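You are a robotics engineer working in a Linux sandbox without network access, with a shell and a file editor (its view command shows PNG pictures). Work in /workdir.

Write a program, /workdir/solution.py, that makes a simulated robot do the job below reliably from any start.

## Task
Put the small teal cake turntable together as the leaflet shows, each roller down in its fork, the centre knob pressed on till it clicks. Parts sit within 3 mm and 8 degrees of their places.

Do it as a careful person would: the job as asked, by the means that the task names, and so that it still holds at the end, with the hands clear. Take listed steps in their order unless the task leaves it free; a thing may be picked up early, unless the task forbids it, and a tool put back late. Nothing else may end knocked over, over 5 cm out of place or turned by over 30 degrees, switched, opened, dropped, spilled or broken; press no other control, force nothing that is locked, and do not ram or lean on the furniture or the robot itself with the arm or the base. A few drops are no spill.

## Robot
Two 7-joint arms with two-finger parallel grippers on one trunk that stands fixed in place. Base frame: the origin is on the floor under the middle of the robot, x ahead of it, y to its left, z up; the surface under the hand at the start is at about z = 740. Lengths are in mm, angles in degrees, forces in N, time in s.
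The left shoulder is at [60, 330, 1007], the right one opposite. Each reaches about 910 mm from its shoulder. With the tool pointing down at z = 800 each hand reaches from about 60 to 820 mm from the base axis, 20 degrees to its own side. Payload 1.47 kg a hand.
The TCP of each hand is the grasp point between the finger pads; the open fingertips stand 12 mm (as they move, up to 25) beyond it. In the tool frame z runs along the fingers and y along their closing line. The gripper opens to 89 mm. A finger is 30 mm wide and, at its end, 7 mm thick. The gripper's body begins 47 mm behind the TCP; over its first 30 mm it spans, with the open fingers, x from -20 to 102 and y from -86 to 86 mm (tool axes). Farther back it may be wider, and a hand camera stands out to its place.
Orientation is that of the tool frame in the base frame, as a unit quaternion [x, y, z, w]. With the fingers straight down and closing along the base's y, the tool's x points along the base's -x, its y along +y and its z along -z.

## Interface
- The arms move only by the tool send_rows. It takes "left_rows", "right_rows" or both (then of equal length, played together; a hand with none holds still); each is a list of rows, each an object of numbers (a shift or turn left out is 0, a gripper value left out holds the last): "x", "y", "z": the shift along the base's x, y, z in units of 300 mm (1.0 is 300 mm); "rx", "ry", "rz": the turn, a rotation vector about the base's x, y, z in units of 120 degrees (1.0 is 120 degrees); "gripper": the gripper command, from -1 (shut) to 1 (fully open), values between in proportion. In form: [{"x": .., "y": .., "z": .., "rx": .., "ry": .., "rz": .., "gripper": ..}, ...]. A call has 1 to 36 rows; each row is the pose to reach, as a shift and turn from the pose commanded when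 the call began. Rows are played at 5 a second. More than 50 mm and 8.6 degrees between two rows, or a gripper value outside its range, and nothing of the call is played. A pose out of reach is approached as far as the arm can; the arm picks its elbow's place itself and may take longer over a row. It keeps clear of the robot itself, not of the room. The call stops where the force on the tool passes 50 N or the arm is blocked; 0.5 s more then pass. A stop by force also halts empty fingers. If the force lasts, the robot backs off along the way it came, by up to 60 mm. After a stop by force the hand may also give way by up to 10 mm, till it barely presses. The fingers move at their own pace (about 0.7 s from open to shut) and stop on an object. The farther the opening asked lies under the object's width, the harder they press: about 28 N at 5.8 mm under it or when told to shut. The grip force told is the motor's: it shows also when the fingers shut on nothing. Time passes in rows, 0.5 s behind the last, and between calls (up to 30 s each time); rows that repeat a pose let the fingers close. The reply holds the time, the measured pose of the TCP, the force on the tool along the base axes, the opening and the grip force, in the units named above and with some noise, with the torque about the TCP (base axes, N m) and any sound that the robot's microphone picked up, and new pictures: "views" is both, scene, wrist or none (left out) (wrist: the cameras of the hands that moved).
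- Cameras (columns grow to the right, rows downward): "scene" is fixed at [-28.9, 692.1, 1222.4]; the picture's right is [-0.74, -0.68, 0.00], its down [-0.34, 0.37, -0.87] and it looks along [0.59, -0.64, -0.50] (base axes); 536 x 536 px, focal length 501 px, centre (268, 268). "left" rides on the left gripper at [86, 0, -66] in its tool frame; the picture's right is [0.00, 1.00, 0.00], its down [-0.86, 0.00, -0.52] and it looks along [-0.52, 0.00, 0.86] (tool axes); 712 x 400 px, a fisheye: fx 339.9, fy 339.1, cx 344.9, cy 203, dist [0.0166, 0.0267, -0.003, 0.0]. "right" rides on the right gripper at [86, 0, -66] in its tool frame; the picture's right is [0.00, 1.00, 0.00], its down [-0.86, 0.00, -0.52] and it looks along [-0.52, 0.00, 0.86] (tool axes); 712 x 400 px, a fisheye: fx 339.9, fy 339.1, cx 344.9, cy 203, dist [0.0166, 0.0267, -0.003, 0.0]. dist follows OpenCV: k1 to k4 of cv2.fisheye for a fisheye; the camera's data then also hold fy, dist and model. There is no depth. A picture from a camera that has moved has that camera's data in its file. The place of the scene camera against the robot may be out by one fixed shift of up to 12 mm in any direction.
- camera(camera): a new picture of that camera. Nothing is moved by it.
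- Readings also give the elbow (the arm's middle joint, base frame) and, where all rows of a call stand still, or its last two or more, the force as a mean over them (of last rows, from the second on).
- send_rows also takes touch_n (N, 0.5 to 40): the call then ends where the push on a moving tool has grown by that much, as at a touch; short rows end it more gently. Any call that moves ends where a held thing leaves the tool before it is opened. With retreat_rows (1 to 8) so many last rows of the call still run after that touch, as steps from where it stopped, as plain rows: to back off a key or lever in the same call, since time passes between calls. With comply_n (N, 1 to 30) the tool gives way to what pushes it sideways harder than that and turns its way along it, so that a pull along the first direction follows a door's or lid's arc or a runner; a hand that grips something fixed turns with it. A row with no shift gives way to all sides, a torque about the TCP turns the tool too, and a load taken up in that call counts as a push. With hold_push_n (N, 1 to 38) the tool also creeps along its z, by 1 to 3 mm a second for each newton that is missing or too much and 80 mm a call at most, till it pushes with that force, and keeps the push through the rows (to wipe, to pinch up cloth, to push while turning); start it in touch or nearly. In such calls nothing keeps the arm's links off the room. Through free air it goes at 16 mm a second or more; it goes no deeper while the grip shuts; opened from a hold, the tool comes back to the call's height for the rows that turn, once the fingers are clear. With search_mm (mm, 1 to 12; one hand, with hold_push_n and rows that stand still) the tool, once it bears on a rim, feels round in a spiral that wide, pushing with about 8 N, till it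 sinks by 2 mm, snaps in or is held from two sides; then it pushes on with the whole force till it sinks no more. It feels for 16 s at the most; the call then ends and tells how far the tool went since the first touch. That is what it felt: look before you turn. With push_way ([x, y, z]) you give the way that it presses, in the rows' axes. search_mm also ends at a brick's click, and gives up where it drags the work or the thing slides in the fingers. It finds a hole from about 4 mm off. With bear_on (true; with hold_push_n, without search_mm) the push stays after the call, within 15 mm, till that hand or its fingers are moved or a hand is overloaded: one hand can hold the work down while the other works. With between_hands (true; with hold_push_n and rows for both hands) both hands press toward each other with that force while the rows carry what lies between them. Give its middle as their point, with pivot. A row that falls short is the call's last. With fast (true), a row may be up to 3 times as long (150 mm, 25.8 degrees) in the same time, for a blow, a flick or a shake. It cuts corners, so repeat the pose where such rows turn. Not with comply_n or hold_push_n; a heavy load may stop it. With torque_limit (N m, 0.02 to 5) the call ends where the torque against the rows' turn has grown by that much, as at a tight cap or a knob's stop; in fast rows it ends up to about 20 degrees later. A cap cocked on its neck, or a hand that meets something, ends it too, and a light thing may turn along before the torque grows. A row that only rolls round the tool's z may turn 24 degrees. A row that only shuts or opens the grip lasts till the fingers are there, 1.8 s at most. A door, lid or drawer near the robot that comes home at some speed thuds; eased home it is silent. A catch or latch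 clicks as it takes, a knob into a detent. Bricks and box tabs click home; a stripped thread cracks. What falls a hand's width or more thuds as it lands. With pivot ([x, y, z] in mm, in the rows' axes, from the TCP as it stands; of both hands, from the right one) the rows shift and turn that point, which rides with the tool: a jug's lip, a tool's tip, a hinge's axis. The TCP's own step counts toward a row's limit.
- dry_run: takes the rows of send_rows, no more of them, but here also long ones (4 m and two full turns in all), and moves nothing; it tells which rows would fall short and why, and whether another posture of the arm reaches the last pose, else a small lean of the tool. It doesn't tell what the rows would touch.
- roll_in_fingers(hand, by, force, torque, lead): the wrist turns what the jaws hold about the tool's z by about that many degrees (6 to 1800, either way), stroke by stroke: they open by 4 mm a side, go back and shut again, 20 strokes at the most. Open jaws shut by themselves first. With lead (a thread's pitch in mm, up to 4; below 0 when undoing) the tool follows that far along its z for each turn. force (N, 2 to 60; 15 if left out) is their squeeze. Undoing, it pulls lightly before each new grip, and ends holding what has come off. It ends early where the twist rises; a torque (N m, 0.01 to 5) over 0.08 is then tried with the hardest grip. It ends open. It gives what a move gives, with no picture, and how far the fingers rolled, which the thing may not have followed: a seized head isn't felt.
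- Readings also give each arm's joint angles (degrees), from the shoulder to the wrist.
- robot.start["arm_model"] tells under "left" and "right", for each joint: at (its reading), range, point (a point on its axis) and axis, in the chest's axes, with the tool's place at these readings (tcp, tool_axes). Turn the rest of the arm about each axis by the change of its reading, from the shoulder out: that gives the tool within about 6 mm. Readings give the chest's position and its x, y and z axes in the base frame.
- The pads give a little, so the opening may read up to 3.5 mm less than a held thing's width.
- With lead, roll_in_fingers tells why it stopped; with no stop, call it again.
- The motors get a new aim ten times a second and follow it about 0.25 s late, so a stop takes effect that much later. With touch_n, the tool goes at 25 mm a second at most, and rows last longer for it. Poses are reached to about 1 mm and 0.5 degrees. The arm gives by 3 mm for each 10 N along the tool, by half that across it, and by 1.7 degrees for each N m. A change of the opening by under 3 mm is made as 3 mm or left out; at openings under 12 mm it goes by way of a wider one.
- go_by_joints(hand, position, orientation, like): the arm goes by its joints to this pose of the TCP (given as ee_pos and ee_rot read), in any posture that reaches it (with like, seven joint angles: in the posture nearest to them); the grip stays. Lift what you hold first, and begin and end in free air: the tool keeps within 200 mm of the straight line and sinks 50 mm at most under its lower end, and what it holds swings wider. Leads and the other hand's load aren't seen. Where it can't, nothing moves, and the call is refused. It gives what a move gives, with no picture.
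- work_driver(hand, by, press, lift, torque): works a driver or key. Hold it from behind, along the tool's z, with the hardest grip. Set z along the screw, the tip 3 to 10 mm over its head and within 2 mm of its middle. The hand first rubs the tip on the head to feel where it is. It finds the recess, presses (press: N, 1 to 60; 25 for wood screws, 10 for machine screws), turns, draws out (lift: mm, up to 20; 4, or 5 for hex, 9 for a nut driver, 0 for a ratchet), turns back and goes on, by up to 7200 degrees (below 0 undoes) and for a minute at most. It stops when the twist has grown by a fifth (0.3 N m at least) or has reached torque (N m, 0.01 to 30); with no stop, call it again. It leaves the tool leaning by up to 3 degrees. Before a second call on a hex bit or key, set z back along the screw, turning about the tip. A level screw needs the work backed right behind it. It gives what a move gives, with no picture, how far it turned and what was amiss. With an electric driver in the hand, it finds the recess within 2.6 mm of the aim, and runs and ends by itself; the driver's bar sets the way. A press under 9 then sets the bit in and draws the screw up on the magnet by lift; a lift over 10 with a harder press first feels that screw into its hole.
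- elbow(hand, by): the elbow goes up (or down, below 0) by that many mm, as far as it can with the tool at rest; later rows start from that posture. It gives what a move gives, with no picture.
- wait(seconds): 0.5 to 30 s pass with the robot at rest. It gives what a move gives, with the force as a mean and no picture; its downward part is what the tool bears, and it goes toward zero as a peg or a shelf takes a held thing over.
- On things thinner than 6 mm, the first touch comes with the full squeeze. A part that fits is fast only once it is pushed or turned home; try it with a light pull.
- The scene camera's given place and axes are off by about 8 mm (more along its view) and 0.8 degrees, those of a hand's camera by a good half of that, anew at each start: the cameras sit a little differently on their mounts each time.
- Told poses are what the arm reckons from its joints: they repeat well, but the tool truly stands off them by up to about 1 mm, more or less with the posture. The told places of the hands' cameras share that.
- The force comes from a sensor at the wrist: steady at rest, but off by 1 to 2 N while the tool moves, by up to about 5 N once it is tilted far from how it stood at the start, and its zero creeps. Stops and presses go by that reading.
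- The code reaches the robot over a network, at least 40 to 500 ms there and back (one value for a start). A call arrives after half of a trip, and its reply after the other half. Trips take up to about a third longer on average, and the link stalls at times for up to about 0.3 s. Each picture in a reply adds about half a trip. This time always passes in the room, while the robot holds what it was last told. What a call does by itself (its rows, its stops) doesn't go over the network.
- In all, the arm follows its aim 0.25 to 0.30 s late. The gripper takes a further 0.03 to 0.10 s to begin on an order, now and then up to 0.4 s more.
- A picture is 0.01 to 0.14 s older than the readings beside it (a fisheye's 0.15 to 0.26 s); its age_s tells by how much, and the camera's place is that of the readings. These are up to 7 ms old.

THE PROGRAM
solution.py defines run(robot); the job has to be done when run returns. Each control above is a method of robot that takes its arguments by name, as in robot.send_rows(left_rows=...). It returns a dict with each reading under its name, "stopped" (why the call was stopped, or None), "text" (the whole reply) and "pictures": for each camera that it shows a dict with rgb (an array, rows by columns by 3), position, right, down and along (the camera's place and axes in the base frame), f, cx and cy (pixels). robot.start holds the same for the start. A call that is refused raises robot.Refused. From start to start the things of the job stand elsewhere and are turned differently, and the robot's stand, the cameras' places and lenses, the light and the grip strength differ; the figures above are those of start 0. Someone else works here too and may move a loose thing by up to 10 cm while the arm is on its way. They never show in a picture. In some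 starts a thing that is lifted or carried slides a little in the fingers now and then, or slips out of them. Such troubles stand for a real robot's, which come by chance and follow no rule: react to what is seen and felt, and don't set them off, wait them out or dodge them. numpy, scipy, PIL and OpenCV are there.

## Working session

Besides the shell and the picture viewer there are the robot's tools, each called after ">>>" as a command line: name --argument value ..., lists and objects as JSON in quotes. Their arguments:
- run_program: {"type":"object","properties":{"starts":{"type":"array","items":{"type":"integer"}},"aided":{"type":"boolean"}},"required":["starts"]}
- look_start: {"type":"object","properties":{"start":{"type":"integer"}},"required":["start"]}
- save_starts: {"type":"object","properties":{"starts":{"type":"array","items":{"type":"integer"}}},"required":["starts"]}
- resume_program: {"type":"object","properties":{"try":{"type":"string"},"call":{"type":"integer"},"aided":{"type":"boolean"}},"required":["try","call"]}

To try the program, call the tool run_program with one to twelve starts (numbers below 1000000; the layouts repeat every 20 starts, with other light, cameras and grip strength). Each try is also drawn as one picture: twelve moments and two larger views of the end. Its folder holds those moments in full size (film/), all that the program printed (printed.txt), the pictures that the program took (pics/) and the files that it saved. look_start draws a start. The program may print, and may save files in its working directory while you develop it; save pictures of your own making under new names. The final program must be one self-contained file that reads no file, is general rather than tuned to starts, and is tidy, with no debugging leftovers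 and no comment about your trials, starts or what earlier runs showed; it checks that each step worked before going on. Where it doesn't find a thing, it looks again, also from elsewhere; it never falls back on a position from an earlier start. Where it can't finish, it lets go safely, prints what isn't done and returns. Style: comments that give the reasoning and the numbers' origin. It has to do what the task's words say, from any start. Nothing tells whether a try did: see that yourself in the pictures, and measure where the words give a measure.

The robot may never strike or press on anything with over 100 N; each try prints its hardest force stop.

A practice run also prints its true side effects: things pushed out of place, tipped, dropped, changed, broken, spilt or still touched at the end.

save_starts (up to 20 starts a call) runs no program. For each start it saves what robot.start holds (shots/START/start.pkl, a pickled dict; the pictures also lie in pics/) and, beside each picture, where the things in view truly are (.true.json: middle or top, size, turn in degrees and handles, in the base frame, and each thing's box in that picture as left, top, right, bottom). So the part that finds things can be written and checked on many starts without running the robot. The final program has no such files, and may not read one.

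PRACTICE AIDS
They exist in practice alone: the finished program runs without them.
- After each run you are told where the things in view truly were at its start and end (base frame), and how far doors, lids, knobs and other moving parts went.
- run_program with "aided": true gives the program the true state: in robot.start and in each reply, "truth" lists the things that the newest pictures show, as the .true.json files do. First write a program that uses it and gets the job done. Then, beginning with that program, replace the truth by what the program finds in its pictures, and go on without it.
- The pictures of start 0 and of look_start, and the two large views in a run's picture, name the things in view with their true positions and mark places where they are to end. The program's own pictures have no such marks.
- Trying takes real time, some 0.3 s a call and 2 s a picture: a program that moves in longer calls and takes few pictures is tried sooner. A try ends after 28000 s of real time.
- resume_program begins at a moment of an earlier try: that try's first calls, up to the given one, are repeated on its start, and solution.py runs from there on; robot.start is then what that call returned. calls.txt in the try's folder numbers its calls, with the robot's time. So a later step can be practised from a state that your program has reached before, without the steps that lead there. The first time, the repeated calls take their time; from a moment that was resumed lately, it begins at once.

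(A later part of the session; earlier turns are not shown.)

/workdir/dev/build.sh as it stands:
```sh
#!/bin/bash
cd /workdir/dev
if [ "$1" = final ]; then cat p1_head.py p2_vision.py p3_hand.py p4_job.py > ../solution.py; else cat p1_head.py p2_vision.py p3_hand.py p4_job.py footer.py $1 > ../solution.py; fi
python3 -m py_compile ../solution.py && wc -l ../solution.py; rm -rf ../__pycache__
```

```bash
cd /workdir && dev/build.sh final && cp solution.py dev/final_v2.py && awk 'length>105' solution.py | wc -l && cat dev/p2_vision.py | sed -n 1,300p
```

```text
1524 ../solution.py
1


# ---------------------------------------------------------------------------------- pictures

MAP_STEP = 1.5          # mm per pixel of the pictures redrawn as seen from above


class View:
    """A hand camera's picture, with the geometry to go between pixels and the room."""

    def __init__(self, picture, hand):
        self.hand = hand
        self.rgb = picture['rgb'].astype(np.float32)
        u, _, vt = np.linalg.svd(np.column_stack([picture[k] for k in ('right', 'down', 'along')]))
        self.axes, self.place = u @ vt, np.array(picture['position'], float)
        self.focal = np.array([picture['f'], picture['fy']])
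        self.centre = np.array([picture['cx'], picture['cy']])
        self.dist = picture['dist']
        self.colours = {}
        self.free = self._mask_fingers(hand)

    def project(self, points, mount=None):
        """Pixels of points. mount is the camera's shift and turn from its given place."""
        mount = self.hand.mount if mount is None else mount
        q = ((points - self.place) @ self.axes - mount[:3]) @ turn('xyz', mount[3:])
        off_axis = np.hypot(q[..., 0], q[..., 1]) + 1e-9
        angle = np.arctan2(off_axis, q[..., 2])
        bent = angle * np.polyval([*self.dist[::-1], 1.0], angle ** 2)
        return q[..., :2] * (bent / off_axis)[..., None] * self.focal + self.centre

    def _mask_fingers(self, hand):
        """Where the picture shows the room: not the fingers and their links, not the lens' rim."""
        free = (self.rgb.max(axis=2) > 0).astype(np.uint8)
        free = cv2.erode(cv2.morphologyEx(free, cv2.MORPH_CLOSE, np.ones((15, 15))), np.ones((7, 7)))
        inner, tip = hand.opening / 2, tip_reach(hand.opening)
        for side in (-1, 1):
            pad = box((-16, 16), (side * (inner - 0.5), side * (inner + 9)), (tip - 45, tip + 1))
            link = box((-17, 19), (side * inner, side * (inner + 28)), (tip - 60, tip - 36))
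            for piece in (pad, link):
                pixels = self.project(hand.pose(piece)).round().astype(np.int32)
                cv2.fillConvexPoly(free, cv2.convexHull(pixels), 0)
        return cv2.erode(free, np.ones((5, 5)), borderValue=0).astype(np.float32)

    def colour(self, name):
        """How much of a colour each pixel has. Mostly as ratios, so that the light drops out."""
        if name not in self.colours:
            r, g, b = cv2.split(cv2.GaussianBlur(self.rgb, (0, 0), 0.7) + 6)
            self.colours[name] = {
                'teal': lambda: (g - r) / (g + r),
                # A pure ratio would spread the pink into the black of the forks.
                'pink': lambda: 3.3 * (r + b - 2 * g) / (r + b + 2 * g + 400),
                'wood': lambda: (r - b) / (r + b),
                'gold': lambda: self._yellower_than_wood((r + g) / 2, b),
                'dark': lambda: -0.3 * np.log(r + g + b),
                # Dark and colourless: a shadow is dark too, but keeps the colour of its ground.
                'black': lambda: self.colour('dark') - 1.5 * np.hypot(r - g, r - b) / (r + g + b + 30),
            }[name]()
        return self.colours[name]

    def _yellower_than_wood(self, yellow, blue):
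        """Bronze lacks blue by the same amount on its bright top and its dark side."""
        wood = (self.colour('wood') > 0.12) & (yellow > np.percentile(yellow, 30))
        if not wood.any():
            return np.zeros_like(yellow)
        lack = np.median((blue / yellow)[wood]) * yellow - blue
        return np.maximum(1.5 * lack / np.median(yellow[wood]), -0.2)

    def shows(self, points):
        return sample(self.free, self.project(points)) > 0.99

    def read(self, colour, points):
        return sample(self.colour(colour), self.project(points))

    def from_above(self, colour, z):
        """The picture redrawn on the level z: its points, their colour, and which are in sight."""
        along = self.axes[:, 2]
        middle = self.place + along * (z - self.place[2]) / along[2]
        steps = np.arange(-200, 201) * MAP_STEP
        plane = middle + steps[:, None, None] * Y + steps[:, None] * X
        pixels = self.project(plane).astype(np.float32)
        return (plane, cv2.remap(self.colour(colour), pixels, None, cv2.INTER_LINEAR),
                cv2.remap(self.free, pixels, None, cv2.INTER_NEAREST))

    def eye(self):
        return self.place + self.axes @ self.hand.mount[:3]


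def sample(image, pixels):
    """The image between its pixels; 0 outside it."""
    return ndimage.map_coordinates(image, [pixels[..., 1], pixels[..., 0]], order=1)


# ------------------------------------------------------------------------------------ shapes

class Rings:
    """Flat circles, each (centre, radius, colour, side, half).

    side is 1 where the colour lies inside the circle, else -1. half is 1 or -1 where only the
    half near to or far from the camera shows as an edge, else 0.
    """

    def __init__(self, circles):
        self.circles = circles

    def outline(self, view, pose):
        """Points of the part, the picture's direction out of the colour there, and the colour."""
        edges = []
        for centre, radius, colour, side, half in self.circles:
            points = circle(radius, count=int(24 + radius)) + centre
            pixels = view.project(pose(points))
            along = np.roll(pixels, -1, axis=0) - np.roll(pixels, 1, axis=0)
            normals = along[:, ::-1] * (1, -1) / np.linalg.norm(along, axis=1)[:, None]
            outward = np.sign(np.sum(normals * (pixels - pixels.mean(axis=0))))
            keep = half * (points - centre) @ (pose.inverse()(view.place) - centre) >= 0
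            edges.append((points[keep], normals[keep] * outward * side, colour))
        return edges


class Solid:
    """A part of one colour made of convex pieces. Its outline below 'floor' may be hidden."""

    def __init__(self, colour, pieces, floor=-np.inf):
        self.colour, self.pieces, self.floor = colour, pieces, floor

    def outline(self, view, pose):
        covered = np.zeros(view.free.shape, np.uint8)
        points, normals = [], []
        for piece in self.pieces:
            pixels = view.project(pose(piece))
            order = cv2.convexHull(pixels.astype(np.float32), returnPoints=False)[:, 0]
            cv2.fillConvexPoly(covered, (pixels[order] * 16).round().astype(np.int32), 1, shift=4)
            loop = np.append(order, order[0])
            sides = np.diff(pixels[loop], axis=0)
            lengths = np.linalg.norm(sides, axis=1) + 1e-9
            ends = np.append(0, np.cumsum(lengths))
            at = np.arange(1.0, ends[-1], 2.5)          # a point every 2.5 pixels
            side = np.searchsorted(ends, at) - 1
            points.append(np.column_stack([np.interp(at, ends, c) for c in piece[loop].T]))
            normals.append(sides[side][:, ::-1] * (1, -1) / lengths[side][:, None])
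        points, normals = np.vstack(points), np.vstack(normals)
        pixels = view.project(pose(points))
        keep = points @ pose.axes[2] > self.floor
        for beyond in (2.0, 3.5):                       # only edges against the background
            keep &= sample(covered, pixels + beyond * normals) == 0
        return [(points[keep], normals[keep], self.colour)]


def turned_piece(*profile):
    return np.vstack([circle(radius, z) for radius, z in profile])


def cage_pieces():
    """The hub and five arms; each fork is two cheeks, two side bars and four posts."""
    arm = [box((17, 42), (-3.8, 3.8), (0, 5))]
    for side in (-1, 1):
        cheek = (FORK_R + side * 7, FORK_R + side * 10.8)
        arm.append(box(cheek, (-15, 15), (0, 7.2)))
        arm.append(box((44, 60), (side * 12, side * 15), (0, 4.5)))
        post = ((3, 7), (11, 7), (7.8, 16.8), (5, 16.8), (3, 12))
        arm += [np.array([[r, way * t, z] for r in cheek for t, z in post]) for way in (-1, 1)]
    pieces = [piece @ turn('z', 72 * k).T for k in range(5) for piece in arm]
    return [piece - 9 * Z for piece in [turned_piece((18, 0), (18, 17.4)), *pieces]]


# The foot's origin is the middle of its track, the platter's the middle of its top, and that of
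# the others their centre. The platter has two raised teal rings; through its finger holes the
# dark shows between the near top edge and the far bottom edge of its 8 mm plate.
FOOT = Rings([((0, 0, 0), 44.0, 'teal', 1, 0), ((0, 0, 0), 60.0, 'teal', -1, 0)])
PLATTER = Rings([((0, 0, 0.8), radius, 'teal', side, 0)
                 for radius, side in ((58.4, -1), (63.7, 1), (78.4, -1), (83.7, 1))]
                + [((0, at, z), 14.0, 'dark', 1, half)
                   for at in (-HOLE_AT, HOLE_AT) for z, half in ((0, 1), (-8, -1))])
BUSH = Solid('gold', [turned_piece((9.8, -9.5), (11, -8.3), (11, 8.3), (9.8, 9.5))])
KNOB = Solid('teal', [turned_piece((11, -7.5), (11, 5.5), (9, 7.5))])
CAGE = Solid('black', cage_pieces())
ROLLER = Solid('pink', [turned_piece((10, -6), (11, -5), (11, 5), (10, 6))],
               floor=-6.0)                              # the rest may be in a pocket or a fork


# ----------------------------------------------------------------------------------- fitting

EDGE_STEP = 0.05        # least change of a colour over two pixels that counts as an edge
EDGE_NOISE = 1.5        # pixels; more than one edge's scatter, as neighbours share their errors
MOUNT_SPREAD = (5, 5, 5, 0.5, 0.5, 0.5)      # the error of a hand camera's given place and axes
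SEEN = 0.45             # share of its outline that a part shows even beside and behind others


def find_edges(view, shape, pose, window, mount=None):
    """Look across the expected outline, window pixels either way, for the colour's steepest drop.

    Gives the part's points, the normals, the edges' pixels, and how many points were in sight.
    """
    steps = np.arange(-window - 1, window + 1.01, 0.25)
    middles = steps[4:-4]
    found, in_sight = [], 0
    for points, normals, colour in shape.outline(view, pose):
        pixels = view.project(pose(points), mount)
        across = pixels[:, None] + normals[:, None] * steps[:, None]
        free = sample(view.free, across).min(axis=1, initial=1) > 0.99
        profile = sample(view.colour(colour), across)
        drop = profile[:, :-8] - profile[:, 8:]
        peak, at = drop.max(axis=1), drop.argmax(axis=1)
        weight = np.clip(drop - 0.6 * peak[:, None], 0, None) * (abs(middles - middles[at, None]) < 2.1)
        offset = weight @ middles / (weight.sum(axis=1) + 1e-9)
        good = free & (peak > EDGE_STEP) & (at > 0) & (at < len(middles) - 1)
        found.append((points[good], normals[good], (pixels + normals * offset[:, None])[good]))
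        in_sight += free.sum()
    return *(np.vstack(column) for column in zip(*found)), in_sight


def fit(views, shape, pose, sideways, height, tilt=0, spin=0, windows=(8, 6, 4, 3), calibrate=False):
    """Move a shape onto its edges in the views; with calibrate, the camera's mount too.

    sideways, height, tilt and spin tell how far the pose may be off (0: it is known). Gives the
    pose and the share of the outline within 1.2 pixels of an edge, in the worst of the views.
    """
    hand = views[0].hand
    # The unknowns: the pose's shift and turn, the mount, and the pixels by which blur swells it.
    first = np.array([*np.zeros(6), *hand.mount, 0.0])
    spread = np.array([sideways, sideways, height, tilt, tilt, spin,
                       *np.multiply(MOUNT_SPREAD, calibrate), 0.3])
    free, now = np.flatnonzero(spread), first.copy()

    def pose_at(state):
        return (pose + state[:3]).turned('xyz', state[3:6])

    def misses(state):
        moved = pose_at(state)
        return [np.sum((view.project(moved(points), state[6:12]) - pixels) * normals, axis=1) + state[12]
                for view, (points, normals, pixels, _) in zip(views, edges)]

    for window in windows:
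        edges = [find_edges(view, shape, pose_at(now), window, now[6:12]) for view in views]
        miss = np.concatenate(misses(now))
        slopes = np.column_stack([(np.concatenate(misses(now + 0.01 * np.eye(13)[i])) - miss) / 0.01
                                  for i in free])
        prior, step = spread[free] ** -2, np.zeros(len(free))
        for scale in np.geomspace(window, window / 4, 8):      # stray edges count ever less
            weight = 1 / (1 + ((miss + slopes @ step) / scale) ** 2) / EDGE_NOISE ** 2
            step = -np.linalg.solve(slopes.T * weight @ slopes + np.diag(prior),
                                    slopes.T * weight @ miss + prior * (now - first)[free])
        now[free] += step
    share = min(np.sum(abs(miss) < 1.2) / max(in_sight, 20)
                for miss, (*_, in_sight) in zip(misses(now), edges))
    if calibrate:
        hand.mount = now[6:12]
    return pose_at(now), share


def best_of(fits):
    return max(fits, key=lambda result: result[1])


# ------------------------------------------------------------------------------------- parts

# A hold is the tool's lean, the part's place across the fingers' width, and the tool's roll to
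# the side. Leaning fingers reach deep enough with their lower corner only, and beside another
# thing they have to stand aside. A fallen part is taken so that the wrist can stand it up.
HOLDS = ((0, 0, 0), (0, 7, 0), (0, -7, 0), (10, 6, 0), (18, 8, 0), (25, 8, 0), (-12, -7, 0))
TURNING_HOLDS = ((20, -1, 0), (-50, -6, 0), (0, 0, 0), (0, 7, 0), (0, -7, 0))


def by_faces(held):
    """Whether the fingers close along a held part's axis."""
    return abs(held.axis[1]) > 0.9


class Part:
    """A kind of part. Unless a kind says otherwise it is small, round and stands upright.

    colour, contrast       what it stands out by, and about half of what a true one gives
    radius, below, above   its extent from its origin
    width, gap             what the fingers close on, and their tips' height above its underside
    seat                   its origin above the track when it is in place
    rim                    stopped higher than this above its seat, it has not found its way in
    push, thumb            the push that the grip bears, and the opening for pressing on its top
    """

    tilt = 0                    # of its axis when it is in place
    either_way = False          # whether its two ends are alike
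    spins = range(0, 360, 10)   # the turns about its axis at which the fingers fit it
    holds = HOLDS
    sure = SEEN                 # the share of its outline that tells it from other things
    pattern_turns = (0,)
    pattern_heights = (0,)      # above its place on the table; a plain spot is found at any

    def depth(self, pose, up=Z):
        """How far the part reaches down from its origin."""
        along = abs(pose.axis @ up)
        return self.below * along + self.radius * math.sqrt(max(0.0, 1 - along ** 2))

    def askew(self, pose):
        return abs(pose.tilt - self.tilt) > 12

    def posts(self, pose):
        """The part as upright cylinders that the hand has to miss: place, radius, top."""
        return [(pose.place, self.radius, pose.place[2] + self.depth(pose) + self.above - self.below)]

    def outline(self):
        """Points on its faces, too close together for the spindle to pass unnoticed."""
```

```bash
cd /workdir && sed -n 300,560p dev/p2_vision.py
```

```text
        """Points on its faces, too close together for the spindle to pass unnoticed."""
        radii = np.linspace(0, self.radius, 2 + int(self.radius / 20))
        return np.vstack([circle(radius, z, 1 + int(radius))
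                          for radius in radii for z in (-self.below, self.above)])

    def width_in(self, held):
        """Between the fingers, given its pose in the tool frame."""
        return self.width

    def grips(self, pose):
        """For each way to hold the part, the poses of the tool that take it so."""
        holds, gap = self.holds, self.gap
        if pose.tilt < 30:
            frames = [pose.turned('z', spin) for spin in self.spins]
        else:       # the fingers close level, across the axis
            yaws = self.spins if pose.tilt > 155 else bearing(pose.axis) + np.array([0, 180])
            frames = [Pose(pose.place).turned('z', yaw) for yaw in yaws]
            if self.askew(pose):
                holds, gap = TURNING_HOLDS, 2.5
        depth = self.depth(pose, frames[0].axis) - gap
        return [[frame @ grip_pose(*hold, depth, self.width) for frame in frames] for hold in holds]

    def pattern(self, radius, angle):
        """Where, seen from above, the part has its colour and where it has not."""
        return radius < 12, (radius > 20) & (radius < 26)

    def starts(self, views, pose):
        """Poses to fit from, each with how far its tilt may be off: upright, then lying."""
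        return [(Pose(pose.place), 0.3)] + [(Pose(pose.place, turn('ZY', (yaw, 90))), 12)
                                            for yaw in range(0, 180, 30)]

    def candidates(self, view, z):
        """Rough poses, the clearest first, of what looks like this part with its origin at z."""
        plane, colour, seen = view.from_above(self.colour, z)
        # Less of the colour than the table has is no contrast, or a gap in the cage would be gold.
        colour = np.maximum(colour, np.median(colour[seen > 0])) * seen

        def mean_under(mask):
            kernel = mask.astype(np.float32) / mask.sum()
            total, cover = (cv2.filter2D(image, -1, kernel, borderType=cv2.BORDER_CONSTANT)
                            for image in (colour, seen))
            return np.where(cover > 0.55, total / np.maximum(cover, 0.55), np.nan)

        span = int(max(self.radius + 8, 27) / MAP_STEP)
        y, x = np.mgrid[-span:span + 1, -span:span + 1] * MAP_STEP
        scores = []
        for yaw in self.pattern_turns:
            inside, outside = self.pattern(np.hypot(x, y), np.degrees(np.arctan2(y, x)) - yaw)
            scores.append(np.nan_to_num(mean_under(inside) - mean_under(outside)))
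        best, turns = np.max(scores, axis=0), np.take(self.pattern_turns, np.argmax(scores, axis=0))
        peaks = np.argwhere((best > self.contrast) & (best == ndimage.maximum_filter(best, span)))
        peaks = sorted(map(tuple, peaks), key=lambda peak: -best[peak])[:12]
        return [Pose(plane[peak]).turned('z', turns[peak]) for peak in peaks]

    def fit(self, views, pose, sideways, height, tilt=0, **options):
        return fit(views, self.shape, pose, sideways, height, tilt, 10 * (self.radius > 50), **options)

    def match(self, views, pose):
        """The best fit of this part near a rough place, however it lies."""
        return best_of(self.fit(views, start, 5, 5, tilt) for start, tilt in self.starts(views, pose))

    def sight(self, views, table, possible):
        """Poses of this part, the surest first, where the rays of two views meet at a possible place."""
        found, tried = [], []
        for height in self.pattern_heights:
            rays = [(view, pose) for view in views
                    for pose in self.candidates(view, table + self.below + height)]
            for (view, pose), (other, other_pose) in itertools.combinations(rays, 2):
                if view is other or apart(pose.place, other_pose.place) > 60:
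                    continue
                place, miss = crossing(view.eye(), pose.place, other.eye(), other_pose.place)
                too_low = max(0, table + self.below - place[2])     # rough rays may meet in the table
                if (miss < 7 and too_low < 20 and possible(place + too_low * Z)
                        and all(np.linalg.norm(place - earlier) > 12 for earlier in tried)):
                    tried.append(place)
                    pose, share = self.match([view, other], Pose(place, pose.axes))
                    if (share > self.sure and possible(pose.place)
                            and all(apart(pose.place, p.place) > 12 for p, _ in found)):
                        found.append((pose, share))
            if found:
                break
        return [pose for pose, _ in sorted(found, key=lambda result: -result[1])]


def crossing(start, through, other_start, other_through):
    """Where two rays pass nearest to each other, and by how much they miss."""
    ways = np.column_stack([through - start, other_start - other_through])
    lengths = np.linalg.lstsq(ways, other_start - start, rcond=None)[0]
    one, other = start + lengths[0] * ways[:, 0], other_start - lengths[1] * ways[:, 1]
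    return (one + other) / 2, np.linalg.norm(one - other)


class Foot(Part):
    name, shape, colour, contrast = 'foot', FOOT, 'teal', 0.12
    radius, below, above, seat = 80.0, TRACK_H, 0.0, 0.0

    def posts(self, pose):
        return super().posts(pose) + [(pose.place, 6.0, pose.place[2] + SPINDLE_H)]

    def pattern(self, radius, angle):
        return (abs(radius - 33) < 7) | (abs(radius - 69) < 5), abs(radius - 52) < 5

    def starts(self, views, pose):
        return [(pose, 0)]


class Bush(Part):
    name, shape, colour, contrast, sure = 'bush', BUSH, 'gold', 0.05, 0.6
    radius, below, above, width, gap = 11.0, 9.5, 9.5, 22.0, 3.0
    seat, rim, push, thumb = 9.5, 36.0, 22.0, 14.0
    either_way = True


class Cage(Part):
    """Taken by its hub, above the arms."""

    name, shape, colour, contrast = 'cage', CAGE, 'black', 0.2
    radius, below, above, width, gap = 65.0, 9.0, 9.0, 36.0, 7.0
    seat, rim, push, thumb = 9.0, 17.0, 22.0, 24.0
    pattern_turns, pattern_heights = range(0, 72, 6), (0, 25)

    def forks(self, pose):
        """The poses of the five rollers in it."""
        return [pose.turned('z', 72 * k) @ Pose((FORK_R, 0, 2), turn('y', 90)) for k in range(5)]

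    def posts(self, pose):
        return [(pose.place, 18.0, pose.place[2] + 9)] + [(fork.place, 19.0, fork.place[2] + 11)
                                                          for fork in self.forks(pose)]

    def pattern(self, radius, angle):
        angle = np.radians(wrap(angle, 72))
        out, across = radius * np.cos(angle), abs(radius * np.sin(angle))
        inside = (radius < 17) | ((out < 63) & (across < np.where(out < 41, 3.5, 14)))
        return inside, (radius > 24) & (radius < 70) & (across > np.where(out < 37, 9, 20))

    def starts(self, views, pose):
        return [(pose, 0.3), (pose, 10)]


class Roller(Part):
    """Taken by its faces, which centres it where the fork is narrow, or near the wall by its tread.

    Either way the grip is so high that the fingertips clear the holder and the fork.
    """

    name, shape, colour, contrast = 'roller', ROLLER, 'pink', 0.1
    radius, below, above, width, gap = 11.0, 6.0, 6.0, 22.0, 5.5
    seat, rim, push, thumb = 11.0, 7.0, 0.0, 0.0
    tilt, either_way = 90, True
    # On the round tread the tool may roll, which takes its knuckles away from the leaflet's edge.
    holds = HOLDS + tuple((*hold, roll) for hold in ((0, 0), (0, 7), (10, 8)) for roll in (-7, 7))

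    def width_in(self, held):
        return self.below + self.above if by_faces(held) else self.width

    def grips(self, pose):
        """Those by the tread, and those by the faces with the fingertips just above the axle."""
        frames = [Pose(pose.place).turned('z', bearing(pose.axis) + yaw) for yaw in (90, 270)]
        reach = tip_reach(self.below + self.above) + 4.5        # 2 clear of the 5 mm axle
        holds = [Pose((offset, 0, reach), tool_axes(0, lean).T).inverse()
                 for lean, offset in ((0, 0), (-45, -4)) if not self.askew(pose)]
        return super().grips(pose) + [[frame @ hold for frame in frames] for hold in holds]

    def starts(self, views, pose):
        """On its tread, or tipped over onto the end of its axle, which then stands at 43 degrees."""
        return [(Pose(pose.place, turn('ZY', (yaw, tilt))), 12)
                for tilt, turns in ((90, 180), (43, 360)) for yaw in range(0, turns, 45)]


class Platter(Part):
    """The 30 mm fingers are wider than its finger holes, so they lean and dip one corner in."""

    name, shape, colour, contrast, sure = 'platter', PLATTER, 'teal', 0.06, 0.3
    radius, below, above, width, gap = 95.0, 18.0, 1.0, 34.0, 13.5
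    seat, rim, push, thumb = 30.7, 16.0, 10.0, 14.0
    spins, holds = (0, 180), ((-35, -13.7, 0),)

    def candidates(self, view, z):
        """Each thin teal line that is one of its rings tells its place and tilt."""
        plane, colour, seen = view.from_above(self.colour, z)
        thin = cv2.morphologyEx(colour, cv2.MORPH_TOPHAT, np.ones((9, 9))) * seen > self.contrast
        lines, _ = ndimage.label(thin & (colour > 0))
        eye, poses = view.eye(), []

        def pose_at(state):
            return Pose(state[:3], turn('xy', state[3:]))

        def misses(state, points, radius):
            pose, rays = pose_at(state), points - eye
            hits = eye + rays * ((pose.place - eye) @ pose.axis / (rays @ pose.axis))[:, None]
            return np.linalg.norm(hits - pose.place, axis=1) - radius

        for line in np.flatnonzero(np.bincount(lines.ravel()) > 350)[1:]:    # about half a ring
            points = plane[lines == line][::7]
            for radius in (61, 81):
                ring = least_squares(misses, [*points.mean(axis=0), 0, 0], args=(points, radius),
                                     loss='soft_l1', max_nfev=30)
                if np.median(abs(ring.fun)) < 2.5 and -20 < ring.x[2] - z < 70:
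                    poses.append(pose_at(ring.x))
        return poses

    def starts(self, views, pose):
        """The rings don't tell where the finger holes are, so go round and look for the dark."""
        ring = pose(circle(HOLE_AT, -4, 180))
        dark = sum(view.read('dark', ring) * view.shows(ring) for view in views)
        seen = sum(view.shows(ring) for view in views)
        dark = (dark[:90] + dark[90:]) / np.maximum(seen[:90] + seen[90:], 1)
        dark = ndimage.gaussian_filter1d(np.where(dark, dark, dark.min()), 6, mode='wrap')
        return [(pose.turned('z', 2 * dark.argmax() - 90), 5)]


class Knob(Part):
    """Its snap takes more than the grip bears, so it is set down first and then pressed from above."""

    name, shape, colour, contrast, sure = 'knob', KNOB, 'teal', 0.15, 0.6
    radius, below, above, width, gap = 11.0, 7.5, 7.5, 22.0, 3.0
    seat, rim, push, thumb = 39.5, 14.0, 0.0, 0.0

    def with_bore_below(self, view, pose):
        """The outline hardly tells its ends apart, but the bore is darker than its rim by about 0.2."""
        if pose.axis @ (view.place - pose.place) < 0:
            pose = pose.turned('x', 180)
        middle, rim = (view.read('dark', pose(circle(radius, self.above))) for radius in (2.5, 7.5))
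        return pose.turned('x', 180) if np.percentile(middle, 80) > np.median(rim) + 0.09 else pose


THE_FOOT, THE_BUSH, THE_CAGE, A_ROLLER, THE_PLATTER, THE_KNOB = (
    kind() for kind in (Foot, Bush, Cage, Roller, Platter, Knob))


def find_leaflet(views, foot):
    """The left end of the leaflet's lower edge, with y along that edge.

    The edge is the longest straight line behind the foot with wood before it and paper behind.
    """
    xs, ys = np.arange(70, 320, 2.0), np.arange(-150, 400, 3.0)
    best, corner = 0.0, None
    for yaw in np.arange(-9, 9.1, 1.5):
        frame = Pose(foot.place - TRACK_H * Z).turned('z', yaw)
        before, behind = (frame(box(xs + side, ys, (0,))) for side in (-2.5, 2.5))
        votes = 0
        for view in views:
            # Wood and paper differ by about 0.2 in this colour; half of that decides.
            paler = np.clip(view.read('wood', before) - view.read('wood', behind), 0, 0.2)
            votes = votes + (paler - 0.1) * view.shows(before) * view.shows(behind)
        runs = np.cumsum(votes.reshape(len(xs), len(ys)), axis=1)
        if runs.max() > best:
            best, (i, j) = runs.max(), np.unravel_index(runs.argmax(), runs.shape)
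            corner = frame @ Pose((xs[i], ys[j] + 1.5, 0))
    if best < 3:        # 30 clear votes, or 90 mm of the edge in one picture
        raise Mishap('the leaflet is not in sight')
    return corner
```

>>> run_program --starts '[140,141,142,143,144,145,146,147,148,149]'

```text
start 140: the program ran to its end; ended at 729 s after 419 calls; force stops 0; side effects: none; picture: runs/037_start140/film.png
truly, at the start (base frame, mm): turntable foot middle [503.0, 128.0, 771.0], turned -84.0 degrees; bronze bush middle [404.0, 8.0, 749.0], turned -75.0 degrees; roller cage middle [488.0, -100.0, 749.0], turned -1.0 degrees; turntable roller middle [623.0, 407.0, 759.0], turned -90.0 degrees; turntable roller middle [622.0, 353.0, 759.0], turned -90.0 degrees; turntable roller middle [622.0, 299.0, 759.0], turned -90.0 degrees; turntable roller middle [681.0, 380.0, 759.0], turned -90.0 degrees; turntable roller middle [680.0, 326.0, 759.0], turned -90.0 degrees; small platter middle [456.0, 342.0, 749.0], turned 100.0 degrees; centre knob middle [485.0, 5.0, 747.0], turned 159.0 degrees; turntable leaflet middle [719.0, 25.0, 883.0], turned -90.0 degrees; cocoa tin middle [382.0, 580.0, 804.0], turned -90.0 degrees; roller holder middle [651.0, 354.0, 746.0], turned -90.0 degrees; silicone seal middle [545.0, -329.0, 784.0], turned -90.0 degrees; choc spread jar middle [622.0, 630.0, 796.0], turned -90.0 degrees
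truly, at the end (base frame, mm): turntable foot middle [503.0, 128.0, 771.0], turned -84.0 degrees; roller cage middle [503.0, 129.0, 769.0], turned 130.0 degrees; turntable roller middle [470.0, 169.0, 771.0], turned -137.0 degrees; small platter middle [503.0, 128.0, 782.0], turned 140.0 degrees; centre knob middle [503.0, 128.0, 800.0], turned 179.0 degrees; cocoa tin middle [382.0, 580.0, 804.0], turned -90.0 degrees; roller holder middle [652.0, 354.0, 746.0], turned -90.0 degrees; nozzle ring middle [435.0, -410.0, 751.0], turned -90.0 degrees; finger grip middle [415.0, -530.0, 753.0], turned -90.0 degrees; choc spread jar middle [622.0, 630.0, 796.0], turned -90.0 degrees; star nozzle middle [545.0, -399.0, 774.0], turned -90.0 degrees; silicone seal middle [545.0, -329.0, 784.0], turned -90.0 degrees; nozzle holder middle [545.0, -365.0, 762.0], turned -90.0 degrees; syringe stand middle [540.0, -530.0, 772.0], turned -90.0 degrees
The turntable is together.

start 141: the program ran to its end; ended at 665 s after 412 calls; force stops 0; side effects: none; picture: runs/037_start141/film.png
truly, at the start (base frame, mm): turntable foot middle [590.0, 142.0, 771.0], turned -88.0 degrees; bronze bush middle [495.0, 8.0, 749.0], turned 121.0 degrees; roller cage middle [596.0, -162.0, 749.0], turned -84.0 degrees; turntable roller middle [703.0, 399.0, 759.0], turned -88.0 degrees; turntable roller middle [705.0, 345.0, 759.0], turned -88.0 degrees; turntable roller middle [707.0, 291.0, 759.0], turned -88.0 degrees; turntable roller middle [762.0, 374.0, 759.0], turned -88.0 degrees; turntable roller middle [764.0, 320.0, 759.0], turned -88.0 degrees; small platter middle [556.0, 357.0, 749.0], turned 174.0 degrees; centre knob middle [441.0, -78.0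, 747.0], turned -137.0 degrees; cocoa tin middle [432.0, 580.0, 804.0], turned -90.0 degrees; turntable leaflet middle [769.0, 25.0, 883.0], turned -90.0 degrees; birthday candle middle [496.0, 728.0, 788.0], turned -90.0 degrees; choc spread jar middle [672.0, 630.0, 796.0], turned -90.0 degrees; silicone seal middle [595.0, -329.0, 784.0], turned -90.0 degrees; cake pillar middle [548.0, 742.0, 798.0], turned -90.0 degrees
truly, at the end (base frame, mm): turntable foot middle [590.0, 142.0, 771.0], turned -88.0 degrees; roller cage middle [591.0, 144.0, 769.0], turned 54.0 degrees; turntable roller middle [560.0, 185.0, 771.0], turned -141.0 degrees; small platter middle [591.0, 143.0, 782.0], turned 140.0 degrees; centre knob middle [590.0, 142.0, 800.0], turned -107.0 degrees; cocoa tin middle [432.0, 580.0, 804.0], turned -90.0 degrees; nozzle ring middle [485.0, -410.0, 751.0], turned -90.0 degrees; finger grip middle [465.0, -530.0, 753.0], turned -90.0 degrees; choc spread jar middle [672.0, 630.0, 796.0], turned -90.0 degrees; roller holder middle [734.0, 347.0, 746.0], turned -88.0 degrees; star nozzle middle [595.0, -399.0, 774.0], turned -90.0 degrees; silicone seal middle [595.0, -329.0, 784.0], turned -90.0 degrees; nozzle holder middle [595.0, -365.0, 762.0], turned -90.0 degrees; syringe stand middle [590.0, -530.0, 772.0], turned -90.0 degrees
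The turntable is together.

start 142: the program ran to its end; ended at 828 s after 484 calls; force stops 0; side effects: none; picture: runs/037_start142/film.png
truly, at the start (base frame, mm): turntable foot middle [521.0, 56.0, 771.0], turned -92.0 degrees; bronze bush middle [584.0, 182.0, 749.0], turned 178.0 degrees; roller cage middle [514.0, -189.0, 749.0], turned 21.0 degrees; turntable roller middle [656.0, 403.0, 759.0], turned -90.0 degrees; turntable roller middle [656.0, 349.0, 759.0], turned -90.0 degrees; turntable roller middle [656.0, 295.0, 759.0], turned -90.0 degrees; turntable roller middle [714.0, 376.0, 759.0], turned -90.0 degrees; turntable roller middle [714.0, 322.0, 759.0], turned -90.0 degrees; small platter middle [498.0, 362.0, 749.0], turned -162.0 degrees; centre knob middle [405.0, 64.0, 747.0], turned -53.0 degrees; turntable leaflet middle [699.0, -23.0, 883.0], turned -90.0 degrees; cocoa tin middle [382.0, 580.0, 804.0], turned -90.0 degrees; silicone seal middle [545.0, -329.0, 784.0], turned -90.0 degrees; nozzle holder middle [545.0, -365.0, 762.0], turned -90.0 degrees; roller holder middle [685.0, 350.0, 746.0], turned -90.0 degrees; star nozzle middle [545.0, -399.0, 774.0], turned -90.0 degrees
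truly, at the end (base frame, mm): turntable foot middle [503.0, -22.0, 771.0], turned -93.0 degrees; roller cage middle [503.0, -21.0, 769.0], turned 127.0 degrees; small platter middle [504.0, -23.0, 782.0], turned -179.0 degrees; centre knob middle [503.0, -22.0, 800.0], turned -57.0 degrees; cocoa tin middle [382.0, 580.0, 804.0], turned -90.0 degrees; nozzle ring middle [435.0, -410.0, 751.0], turned -90.0 degrees; finger grip middle [415.0, -530.0, 753.0], turned -90.0 degrees; choc spread jar middle [622.0, 630.0, 796.0], turned -90.0 degrees; roller holder middle [685.0, 350.0, 746.0], turned -90.0 degrees; star nozzle middle [545.0, -399.0, 774.0], turned -90.0 degrees; silicone seal middle [545.0, -329.0, 784.0], turned -90.0 degrees; nozzle holder middle [545.0, -365.0, 762.0], turned -90.0 degrees; syringe stand middle [540.0, -530.0, 772.0], turned -90.0 degrees; cake pillar middle [498.0, 742.0, 798.0], turned -90.0 degrees; cake pillar middle [498.0, 794.0, 798.0], turned -90.0 degrees
Looking again: the pictures of the foot do not agree
Trying again: stopped in row 19 (left hand): the held thing left the tool; the commanded pose is now the measured one
The turntable is together.

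start 143: the program ran to its end; ended at 708 s after 410 calls; force stops 0; side effects: none; picture: runs/037_start143/film.png
truly, at the start (base frame, mm): turntable foot middle [470.0, 164.0, 771.0], turned -86.0 degrees; bronze bush middle [338.0, 193.0, 749.0], turned 83.0 degrees; roller cage middle [445.0, -39.0, 749.0], turned 164.0 degrees; turntable roller middle [604.0, 468.0, 759.0], turned -87.0 degrees; turntable roller middle [607.0, 414.0, 759.0], turned -87.0 degrees; turntable roller middle [610.0, 360.0, 759.0], turned -87.0 degrees; turntable roller middle [663.0, 445.0, 759.0], turned -87.0 degrees; turntable roller middle [666.0, 391.0, 759.0], turned -87.0 degrees; small platter middle [466.0, 468.0, 749.0], turned -86.0 degrees; centre knob middle [362.0, 337.0, 747.0], turned -147.0 degrees; turntable leaflet middle [668.0, 111.0, 883.0], turned -90.0 degrees; cocoa tin middle [332.0, 680.0, 804.0], turned -90.0 degrees; silicone seal middle [495.0, -229.0, 784.0], turned -90.0 degrees; roller holder middle [636.0, 417.0, 746.0], turned -87.0 degrees; nozzle holder middle [495.0, -265.0, 762.0], turned -90.0 degrees; choc spread jar middle [572.0, 730.0, 796.0], turned -90.0 degrees
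truly, at the end (base frame, mm): turntable foot middle [471.0, 164.0, 771.0], turned -86.0 degrees; roller cage middle [471.0, 164.0, 769.0], turned -88.0 degrees; turntable roller middle [439.0, 207.0, 771.0], turned -141.0 degrees; small platter middle [471.0, 164.0, 782.0], turned 140.0 degrees; centre knob middle [471.0, 164.0, 800.0], turned -167.0 degrees; roller holder middle [636.0, 417.0, 746.0], turned -87.0 degrees; finger grip middle [365.0, -430.0, 753.0], turned -90.0 degrees; cocoa tin middle [332.0, 680.0, 804.0], turned -90.0 degrees; nozzle ring middle [385.0, -310.0, 751.0], turned -90.0 degrees; syringe stand middle [490.0, -430.0, 772.0], turned -90.0 degrees; star nozzle middle [495.0, -299.0, 774.0], turned -90.0 degrees; silicone seal middle [495.0, -229.0, 784.0], turned -90.0 degrees; nozzle holder middle [495.0, -265.0, 762.0], turned -90.0 degrees; turntable leaflet middle [668.0, 111.0, 883.0], turned -90.0 degrees; syringe leaflet middle [669.0, -430.0, 883.0], turned -90.0 degrees; choc spread jar middle [572.0, 730.0, 796.0], turned -90.0 degrees
The turntable is together.

start 144: the program ran to its end; ended at 759 s after 461 calls; force stops 0; side effects: none; picture: runs/037_start144/film.png
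truly, at the start (base frame, mm): turntable foot middle [491.0, 112.0, 771.0], turned -86.0 degrees; bronze bush middle [608.0, 5.0, 749.0], turned 25.0 degrees; roller cage middle [481.0, -134.0, 749.0], turned -26.0 degrees; turntable roller middle [664.0, 395.0, 759.0], turned -95.0 degrees; turntable roller middle [660.0, 342.0, 759.0], turned -95.0 degrees; turntable roller middle [656.0, 288.0, 759.0], turned -95.0 degrees; turntable roller middle [720.0, 364.0, 759.0], turned -95.0 degrees; turntable roller middle [716.0, 310.0, 759.0], turned -95.0 degrees; small platter middle [512.0, 344.0, 749.0], turned -92.0 degrees; centre knob middle [374.0, 13.0, 747.0], turned -161.0 degrees; turntable leaflet middle [719.0, 25.0, 883.0], turned -90.0 degrees; cocoa tin middle [382.0, 580.0, 804.0], turned -90.0 degrees; roller holder middle [689.0, 340.0, 746.0], turned -95.0 degrees; silicone seal middle [545.0, -329.0, 784.0], turned -90.0 degrees; choc spread jar middle [622.0, 630.0, 796.0], turned -90.0 degrees
truly, at the end (base frame, mm): turntable foot middle [507.0, 17.0, 771.0], turned -86.0 degrees; roller cage middle [508.0, 18.0, 769.0], turned 55.0 degrees; turntable roller middle [475.0, 58.0, 771.0], turned -141.0 degrees; small platter middle [507.0, 16.0, 782.0], turned 130.0 degrees; centre knob middle [507.0, 17.0, 800.0], turned -151.0 degrees; cocoa tin middle [382.0, 580.0, 804.0], turned -90.0 degrees; nozzle ring middle [435.0, -410.0, 751.0], turned -90.0 degrees; finger grip middle [415.0, -530.0, 753.0], turned -90.0 degrees; roller holder middle [689.0, 340.0, 746.0], turned -95.0 degrees; star nozzle middle [545.0, -399.0, 774.0], turned -90.0 degrees; silicone seal middle [545.0, -329.0, 784.0], turned -90.0 degrees; nozzle holder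 middle [545.0, -365.0, 762.0], turned -90.0 degrees; syringe stand middle [540.0, -530.0, 772.0], turned -90.0 degrees; syringe leaflet middle [719.0, -530.0, 883.0], turned -90.0 degrees
Looking again: the pictures of the foot do not agree
The turntable is together.

start 145: the program ran to its end; ended at 744 s after 468 calls; force stops 0; side effects: none; picture: runs/037_start145/film.png
truly, at the start (base frame, mm): turntable foot middle [443.0, 152.0, 771.0], turned -90.0 degrees; bronze bush middle [293.0, -45.0, 749.0], turned -16.0 degrees; roller cage middle [421.0, -102.0, 749.0], turned 56.0 degrees; turntable roller middle [548.0, 473.0, 759.0], turned -85.0 degrees; turntable roller middle [553.0, 419.0, 759.0], turned -85.0 degrees; turntable roller middle [557.0, 365.0, 759.0], turned -85.0 degrees; turntable roller middle [608.0, 451.0, 759.0], turned -85.0 degrees; turntable roller middle [613.0, 397.0, 759.0], turned -85.0 degrees; small platter middle [393.0, 382.0, 749.0], turned -172.0 degrees; centre knob middle [311.0, 140.0, 747.0], turned -154.0 degrees; turntable leaflet middle [619.0, 75.0, 883.0], turned -90.0 degrees; choc spread jar middle [522.0, 680.0, 796.0], turned -90.0 degrees; cocoa tin middle [282.0, 630.0, 804.0], turned -90.0 degrees; roller holder middle [582.0, 422.0, 746.0], turned -85.0 degrees; cake pillar middle [398.0, 792.0, 798.0], turned -90.0 degrees; birthday candle middle [346.0, 778.0, 788.0], turned -90.0 degrees
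truly, at the end (base frame, mm): turntable foot middle [399.0, 191.0, 771.0], turned -91.0 degrees; roller cage middle [400.0, 190.0, 770.0], turned -18.0 degrees; turntable roller middle [368.0, 233.0, 771.0], turned 36.0 degrees; turntable roller middle [449.0, 175.0, 771.0], turned 72.0 degrees; small platter middle [400.0, 191.0, 782.0], turned 151.0 degrees; centre knob middle [399.0, 191.0, 800.0], turned -127.0 degrees; roller holder middle [582.0, 421.0, 746.0], turned -85.0 degrees; cocoa tin middle [282.0, 630.0, 804.0], turned -90.0 degrees; finger grip middle [315.0, -480.0, 753.0], turned -90.0 degrees; star nozzle middle [445.0, -349.0, 774.0], turned -90.0 degrees; nozzle ring middle [335.0, -360.0, 751.0], turned -90.0 degrees; syringe stand middle [440.0, -480.0, 772.0], turned -90.0 degrees; silicone seal middle [445.0, -279.0, 784.0], turned -90.0 degrees; nozzle holder middle [445.0, -315.0, 762.0], turned -90.0 degrees; choc spread jar middle [522.0, 680.0, 796.0], turned -90.0 degrees; syringe leaflet middle [619.0, -480.0, 883.0], turned -90.0 degrees
Looking again: the pictures of the foot do not agree
The turntable is together.

start 146: the program ran to its end; ended at 766 s after 446 calls; force stops 0; side effects: none; picture: runs/037_start146/film.png
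truly, at the start (base frame, mm): turntable foot middle [469.0, 118.0, 771.0], turned -84.0 degrees; bronze bush middle [489.0, 2.0, 749.0], turned 95.0 degrees; roller cage middle [440.0, -104.0, 749.0], turned -97.0 degrees; turntable roller middle [610.0, 454.0, 759.0], turned -105.0 degrees; turntable roller middle [596.0, 402.0, 759.0], turned -105.0 degrees; turntable roller middle [582.0, 350.0, 759.0], turned -105.0 degrees; turntable roller middle [659.0, 413.0, 759.0], turned -105.0 degrees; turntable roller middle [645.0, 361.0, 759.0], turned -105.0 degrees; small platter middle [418.0, 365.0, 749.0], turned -89.0 degrees; centre knob middle [340.0, 146.0, 747.0], turned -155.0 degrees; cocoa tin middle [332.0, 630.0, 804.0], turned -90.0 degrees; turntable leaflet middle [658.0, 23.0, 883.0], turned -87.0 degrees; choc spread jar middle [572.0, 680.0, 796.0], turned -90.0 degrees; silicone seal middle [495.0, -279.0, 784.0], turned -90.0 degrees; birthday candle middle [396.0, 778.0, 788.0], turned -90.0 degrees; cake pillar middle [448.0, 792.0, 798.0], turned -90.0 degrees
truly, at the end (base frame, mm): turntable foot middle [471.0, 180.0, 771.0], turned -85.0 degrees; roller cage middle [470.0, 180.0, 769.0], turned -159.0 degrees; turntable roller middle [438.0, 221.0, 771.0], turned 38.0 degrees; small platter middle [471.0, 181.0, 782.0], turned -30.0 degrees; centre knob middle [471.0, 180.0, 800.0], turned -145.0 degrees; cocoa tin middle [332.0, 630.0, 804.0], turned -90.0 degrees; roller holder middle [624.0, 395.0, 746.0], turned -105.0 degrees; finger grip middle [365.0, -480.0, 753.0], turned -90.0 degrees; nozzle ring middle [385.0, -360.0, 751.0], turned -90.0 degrees; star nozzle middle [495.0, -349.0, 774.0], turned -90.0 degrees; syringe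 stand middle [490.0, -480.0, 772.0], turned -90.0 degrees; silicone seal middle [495.0, -279.0, 784.0], turned -90.0 degrees; choc spread jar middle [572.0, 680.0, 796.0], turned -90.0 degrees; nozzle holder middle [495.0, -315.0, 762.0], turned -90.0 degrees; syringe leaflet middle [669.0, -480.0, 883.0], turned -90.0 degrees
Looking again: the pictures of the foot do not agree
The turntable is together.

start 147: the program ran to its end; ended at 728 s after 425 calls; force stops 0; side effects: none; picture: runs/037_start147/film.png
truly, at the start (base frame, mm): turntable foot middle [456.0, 69.0, 771.0], turned -98.0 degrees; bronze bush middle [377.0, -72.0, 749.0], turned 1.0 degrees; roller cage middle [453.0, -190.0, 749.0], turned 130.0 degrees; turntable roller middle [602.0, 412.0, 759.0], turned -93.0 degrees; turntable roller middle [599.0, 358.0, 759.0], turned -93.0 degrees; turntable roller middle [596.0, 304.0, 759.0], turned -93.0 degrees; turntable roller middle [658.0, 383.0, 759.0], turned -93.0 degrees; turntable roller middle [656.0, 329.0, 759.0], turned -93.0 degrees; small platter middle [450.0, 342.0, 749.0], turned 82.0 degrees; centre knob middle [484.0, -50.0, 747.0], turned -80.0 degrees; turntable leaflet middle [641.0, -10.0, 883.0], turned -89.0 degrees; cocoa tin middle [332.0, 580.0, 804.0], turned -90.0 degrees; roller holder middle [628.0, 358.0, 746.0], turned -93.0 degrees; choc spread jar middle [572.0, 630.0, 796.0], turned -90.0 degrees; silicone seal middle [495.0, -329.0, 784.0], turned -90.0 degrees; birthday candle middle [396.0, 728.0, 788.0], turned -90.0 degrees
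truly, at the end (base frame, mm): turntable foot middle [456.0, 68.0, 771.0], turned -98.0 degrees; roller cage middle [454.0, 68.0, 769.0], turned -161.0 degrees; turntable roller middle [425.0, 110.0, 771.0], turned -141.0 degrees; small platter middle [456.0, 68.0, 782.0], turned 130.0 degrees; centre knob middle [456.0, 68.0, 800.0], turned -71.0 degrees; cocoa tin middle [332.0, 580.0, 804.0], turned -90.0 degrees; roller holder middle [628.0, 357.0, 746.0], turned -93.0 degrees; nozzle ring middle [385.0, -410.0, 751.0], turned -90.0 degrees; finger grip middle [365.0, -530.0, 753.0], turned -90.0 degrees; star nozzle middle [495.0, -399.0, 774.0], turned -90.0 degrees; silicone seal middle [495.0, -329.0, 784.0], turned -90.0 degrees; nozzle holder middle [495.0, -365.0, 762.0], turned -90.0 degrees; syringe stand middle [490.0, -530.0, 772.0], turned -90.0 degrees; syringe leaflet middle [669.0, -530.0, 883.0], turned -90.0 degrees
The turntable is together.

start 148: the program ran to its end; ended at 685 s after 406 calls; force stops 0; side effects: none; picture: runs/037_start148/film.png
truly, at the start (base frame, mm): turntable foot middle [504.0, 123.0, 771.0], turned -4.0 degrees; bronze bush middle [411.0, 3.0, 749.0], turned -55.0 degrees; roller cage middle [534.0, -50.0, 749.0], turned 83.0 degrees; turntable roller middle [621.0, 404.0, 759.0], turned -77.0 degrees; turntable roller middle [633.0, 352.0, 759.0], turned -77.0 degrees; turntable roller middle [645.0, 299.0, 759.0], turned -77.0 degrees; turntable roller middle [683.0, 391.0, 759.0], turned -77.0 degrees; turntable roller middle [696.0, 339.0, 759.0], turned -77.0 degrees; small platter middle [448.0, 354.0, 749.0], turned 64.0 degrees; centre knob middle [391.0, -84.0, 747.0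], turned -18.0 degrees; turntable leaflet middle [719.0, 25.0, 883.0], turned -90.0 degrees; cocoa tin middle [382.0, 580.0, 804.0], turned -90.0 degrees; silicone seal middle [545.0, -329.0, 784.0], turned -90.0 degrees; roller holder middle [661.0, 359.0, 746.0], turned -77.0 degrees
truly, at the end (base frame, mm): turntable foot middle [505.0, 123.0, 771.0], turned -4.0 degrees; roller cage middle [505.0, 123.0, 769.0], turned 55.0 degrees; turntable roller middle [473.0, 164.0, 771.0], turned 36.0 degrees; small platter middle [504.0, 123.0, 782.0], turned -40.0 degrees; centre knob middle [505.0, 123.0, 800.0], turned 2.0 degrees; cocoa tin middle [382.0, 580.0, 804.0], turned -90.0 degrees; nozzle ring middle [435.0, -410.0, 751.0], turned -90.0 degrees; roller holder middle [661.0, 359.0, 746.0], turned -77.0 degrees; finger grip middle [415.0, -530.0, 753.0], turned -90.0 degrees; choc spread jar middle [622.0, 630.0, 796.0], turned -90.0 degrees; star nozzle middle [545.0, -399.0, 774.0], turned -90.0 degrees; silicone seal middle [545.0, -329.0, 784.0], turned -90.0 degrees; nozzle holder middle [545.0, -365.0, 762.0], turned -90.0 degrees; syringe stand middle [540.0, -530.0, 772.0], turned -90.0 degrees
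The turntable is together.

start 149: the program ran to its end; ended at 690 s after 415 calls; force stops 0; side effects: none; picture: runs/037_start149/film.png
truly, at the start (base frame, mm): turntable foot middle [389.0, 43.0, 771.0], turned -180.0 degrees; bronze bush middle [273.0, 1.0, 749.0], turned -29.0 degrees; roller cage middle [377.0, -143.0, 749.0], turned 122.0 degrees; turntable roller middle [551.0, 410.0, 759.0], turned -88.0 degrees; turntable roller middle [553.0, 356.0, 759.0], turned -88.0 degrees; turntable roller middle [555.0, 302.0, 759.0], turned -88.0 degrees; turntable roller middle [610.0, 384.0, 759.0], turned -88.0 degrees; turntable roller middle [612.0, 330.0, 759.0], turned -88.0 degrees; small platter middle [391.0, 289.0, 749.0], turned -95.0 degrees; centre knob middle [503.0, -13.0, 747.0], turned -151.0 degrees; turntable leaflet middle [612.0, 9.0, 883.0], turned -91.0 degrees; roller holder middle [582.0, 357.0, 746.0], turned -88.0 degrees; choc spread jar middle [522.0, 630.0, 796.0], turned -90.0 degrees; cocoa tin middle [282.0, 580.0, 804.0], turned -90.0 degrees; silicone seal middle [445.0, -329.0, 784.0], turned -90.0 degrees; cake pillar middle [398.0, 742.0, 798.0], turned -90.0 degrees
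truly, at the end (base frame, mm): turntable foot middle [389.0, 43.0, 771.0], turned -180.0 degrees; roller cage middle [390.0, 44.0, 769.0], turned 56.0 degrees; turntable roller middle [357.0, 84.0, 771.0], turned 36.0 degrees; small platter middle [389.0, 44.0, 782.0], turned -50.0 degrees; centre knob middle [389.0, 43.0, 800.0], turned -150.0 degrees; cocoa tin middle [282.0, 580.0, 804.0], turned -90.0 degrees; roller holder middle [582.0, 357.0, 746.0], turned -88.0 degrees; choc spread jar middle [522.0, 630.0, 796.0], turned -90.0 degrees; star nozzle middle [445.0, -399.0, 774.0], turned -90.0 degrees; nozzle ring middle [335.0, -410.0, 751.0], turned -90.0 degrees; silicone seal middle [445.0, -329.0, 784.0], turned -90.0 degrees; finger grip middle [315.0, -530.0, 753.0], turned -90.0 degrees; nozzle holder middle [445.0, -365.0, 762.0], turned -90.0 degrees; syringe stand middle [440.0, -530.0, 772.0], turned -90.0 degrees; syringe leaflet middle [619.0, -530.0, 883.0], turned -90.0 degrees
The turntable is together.
```

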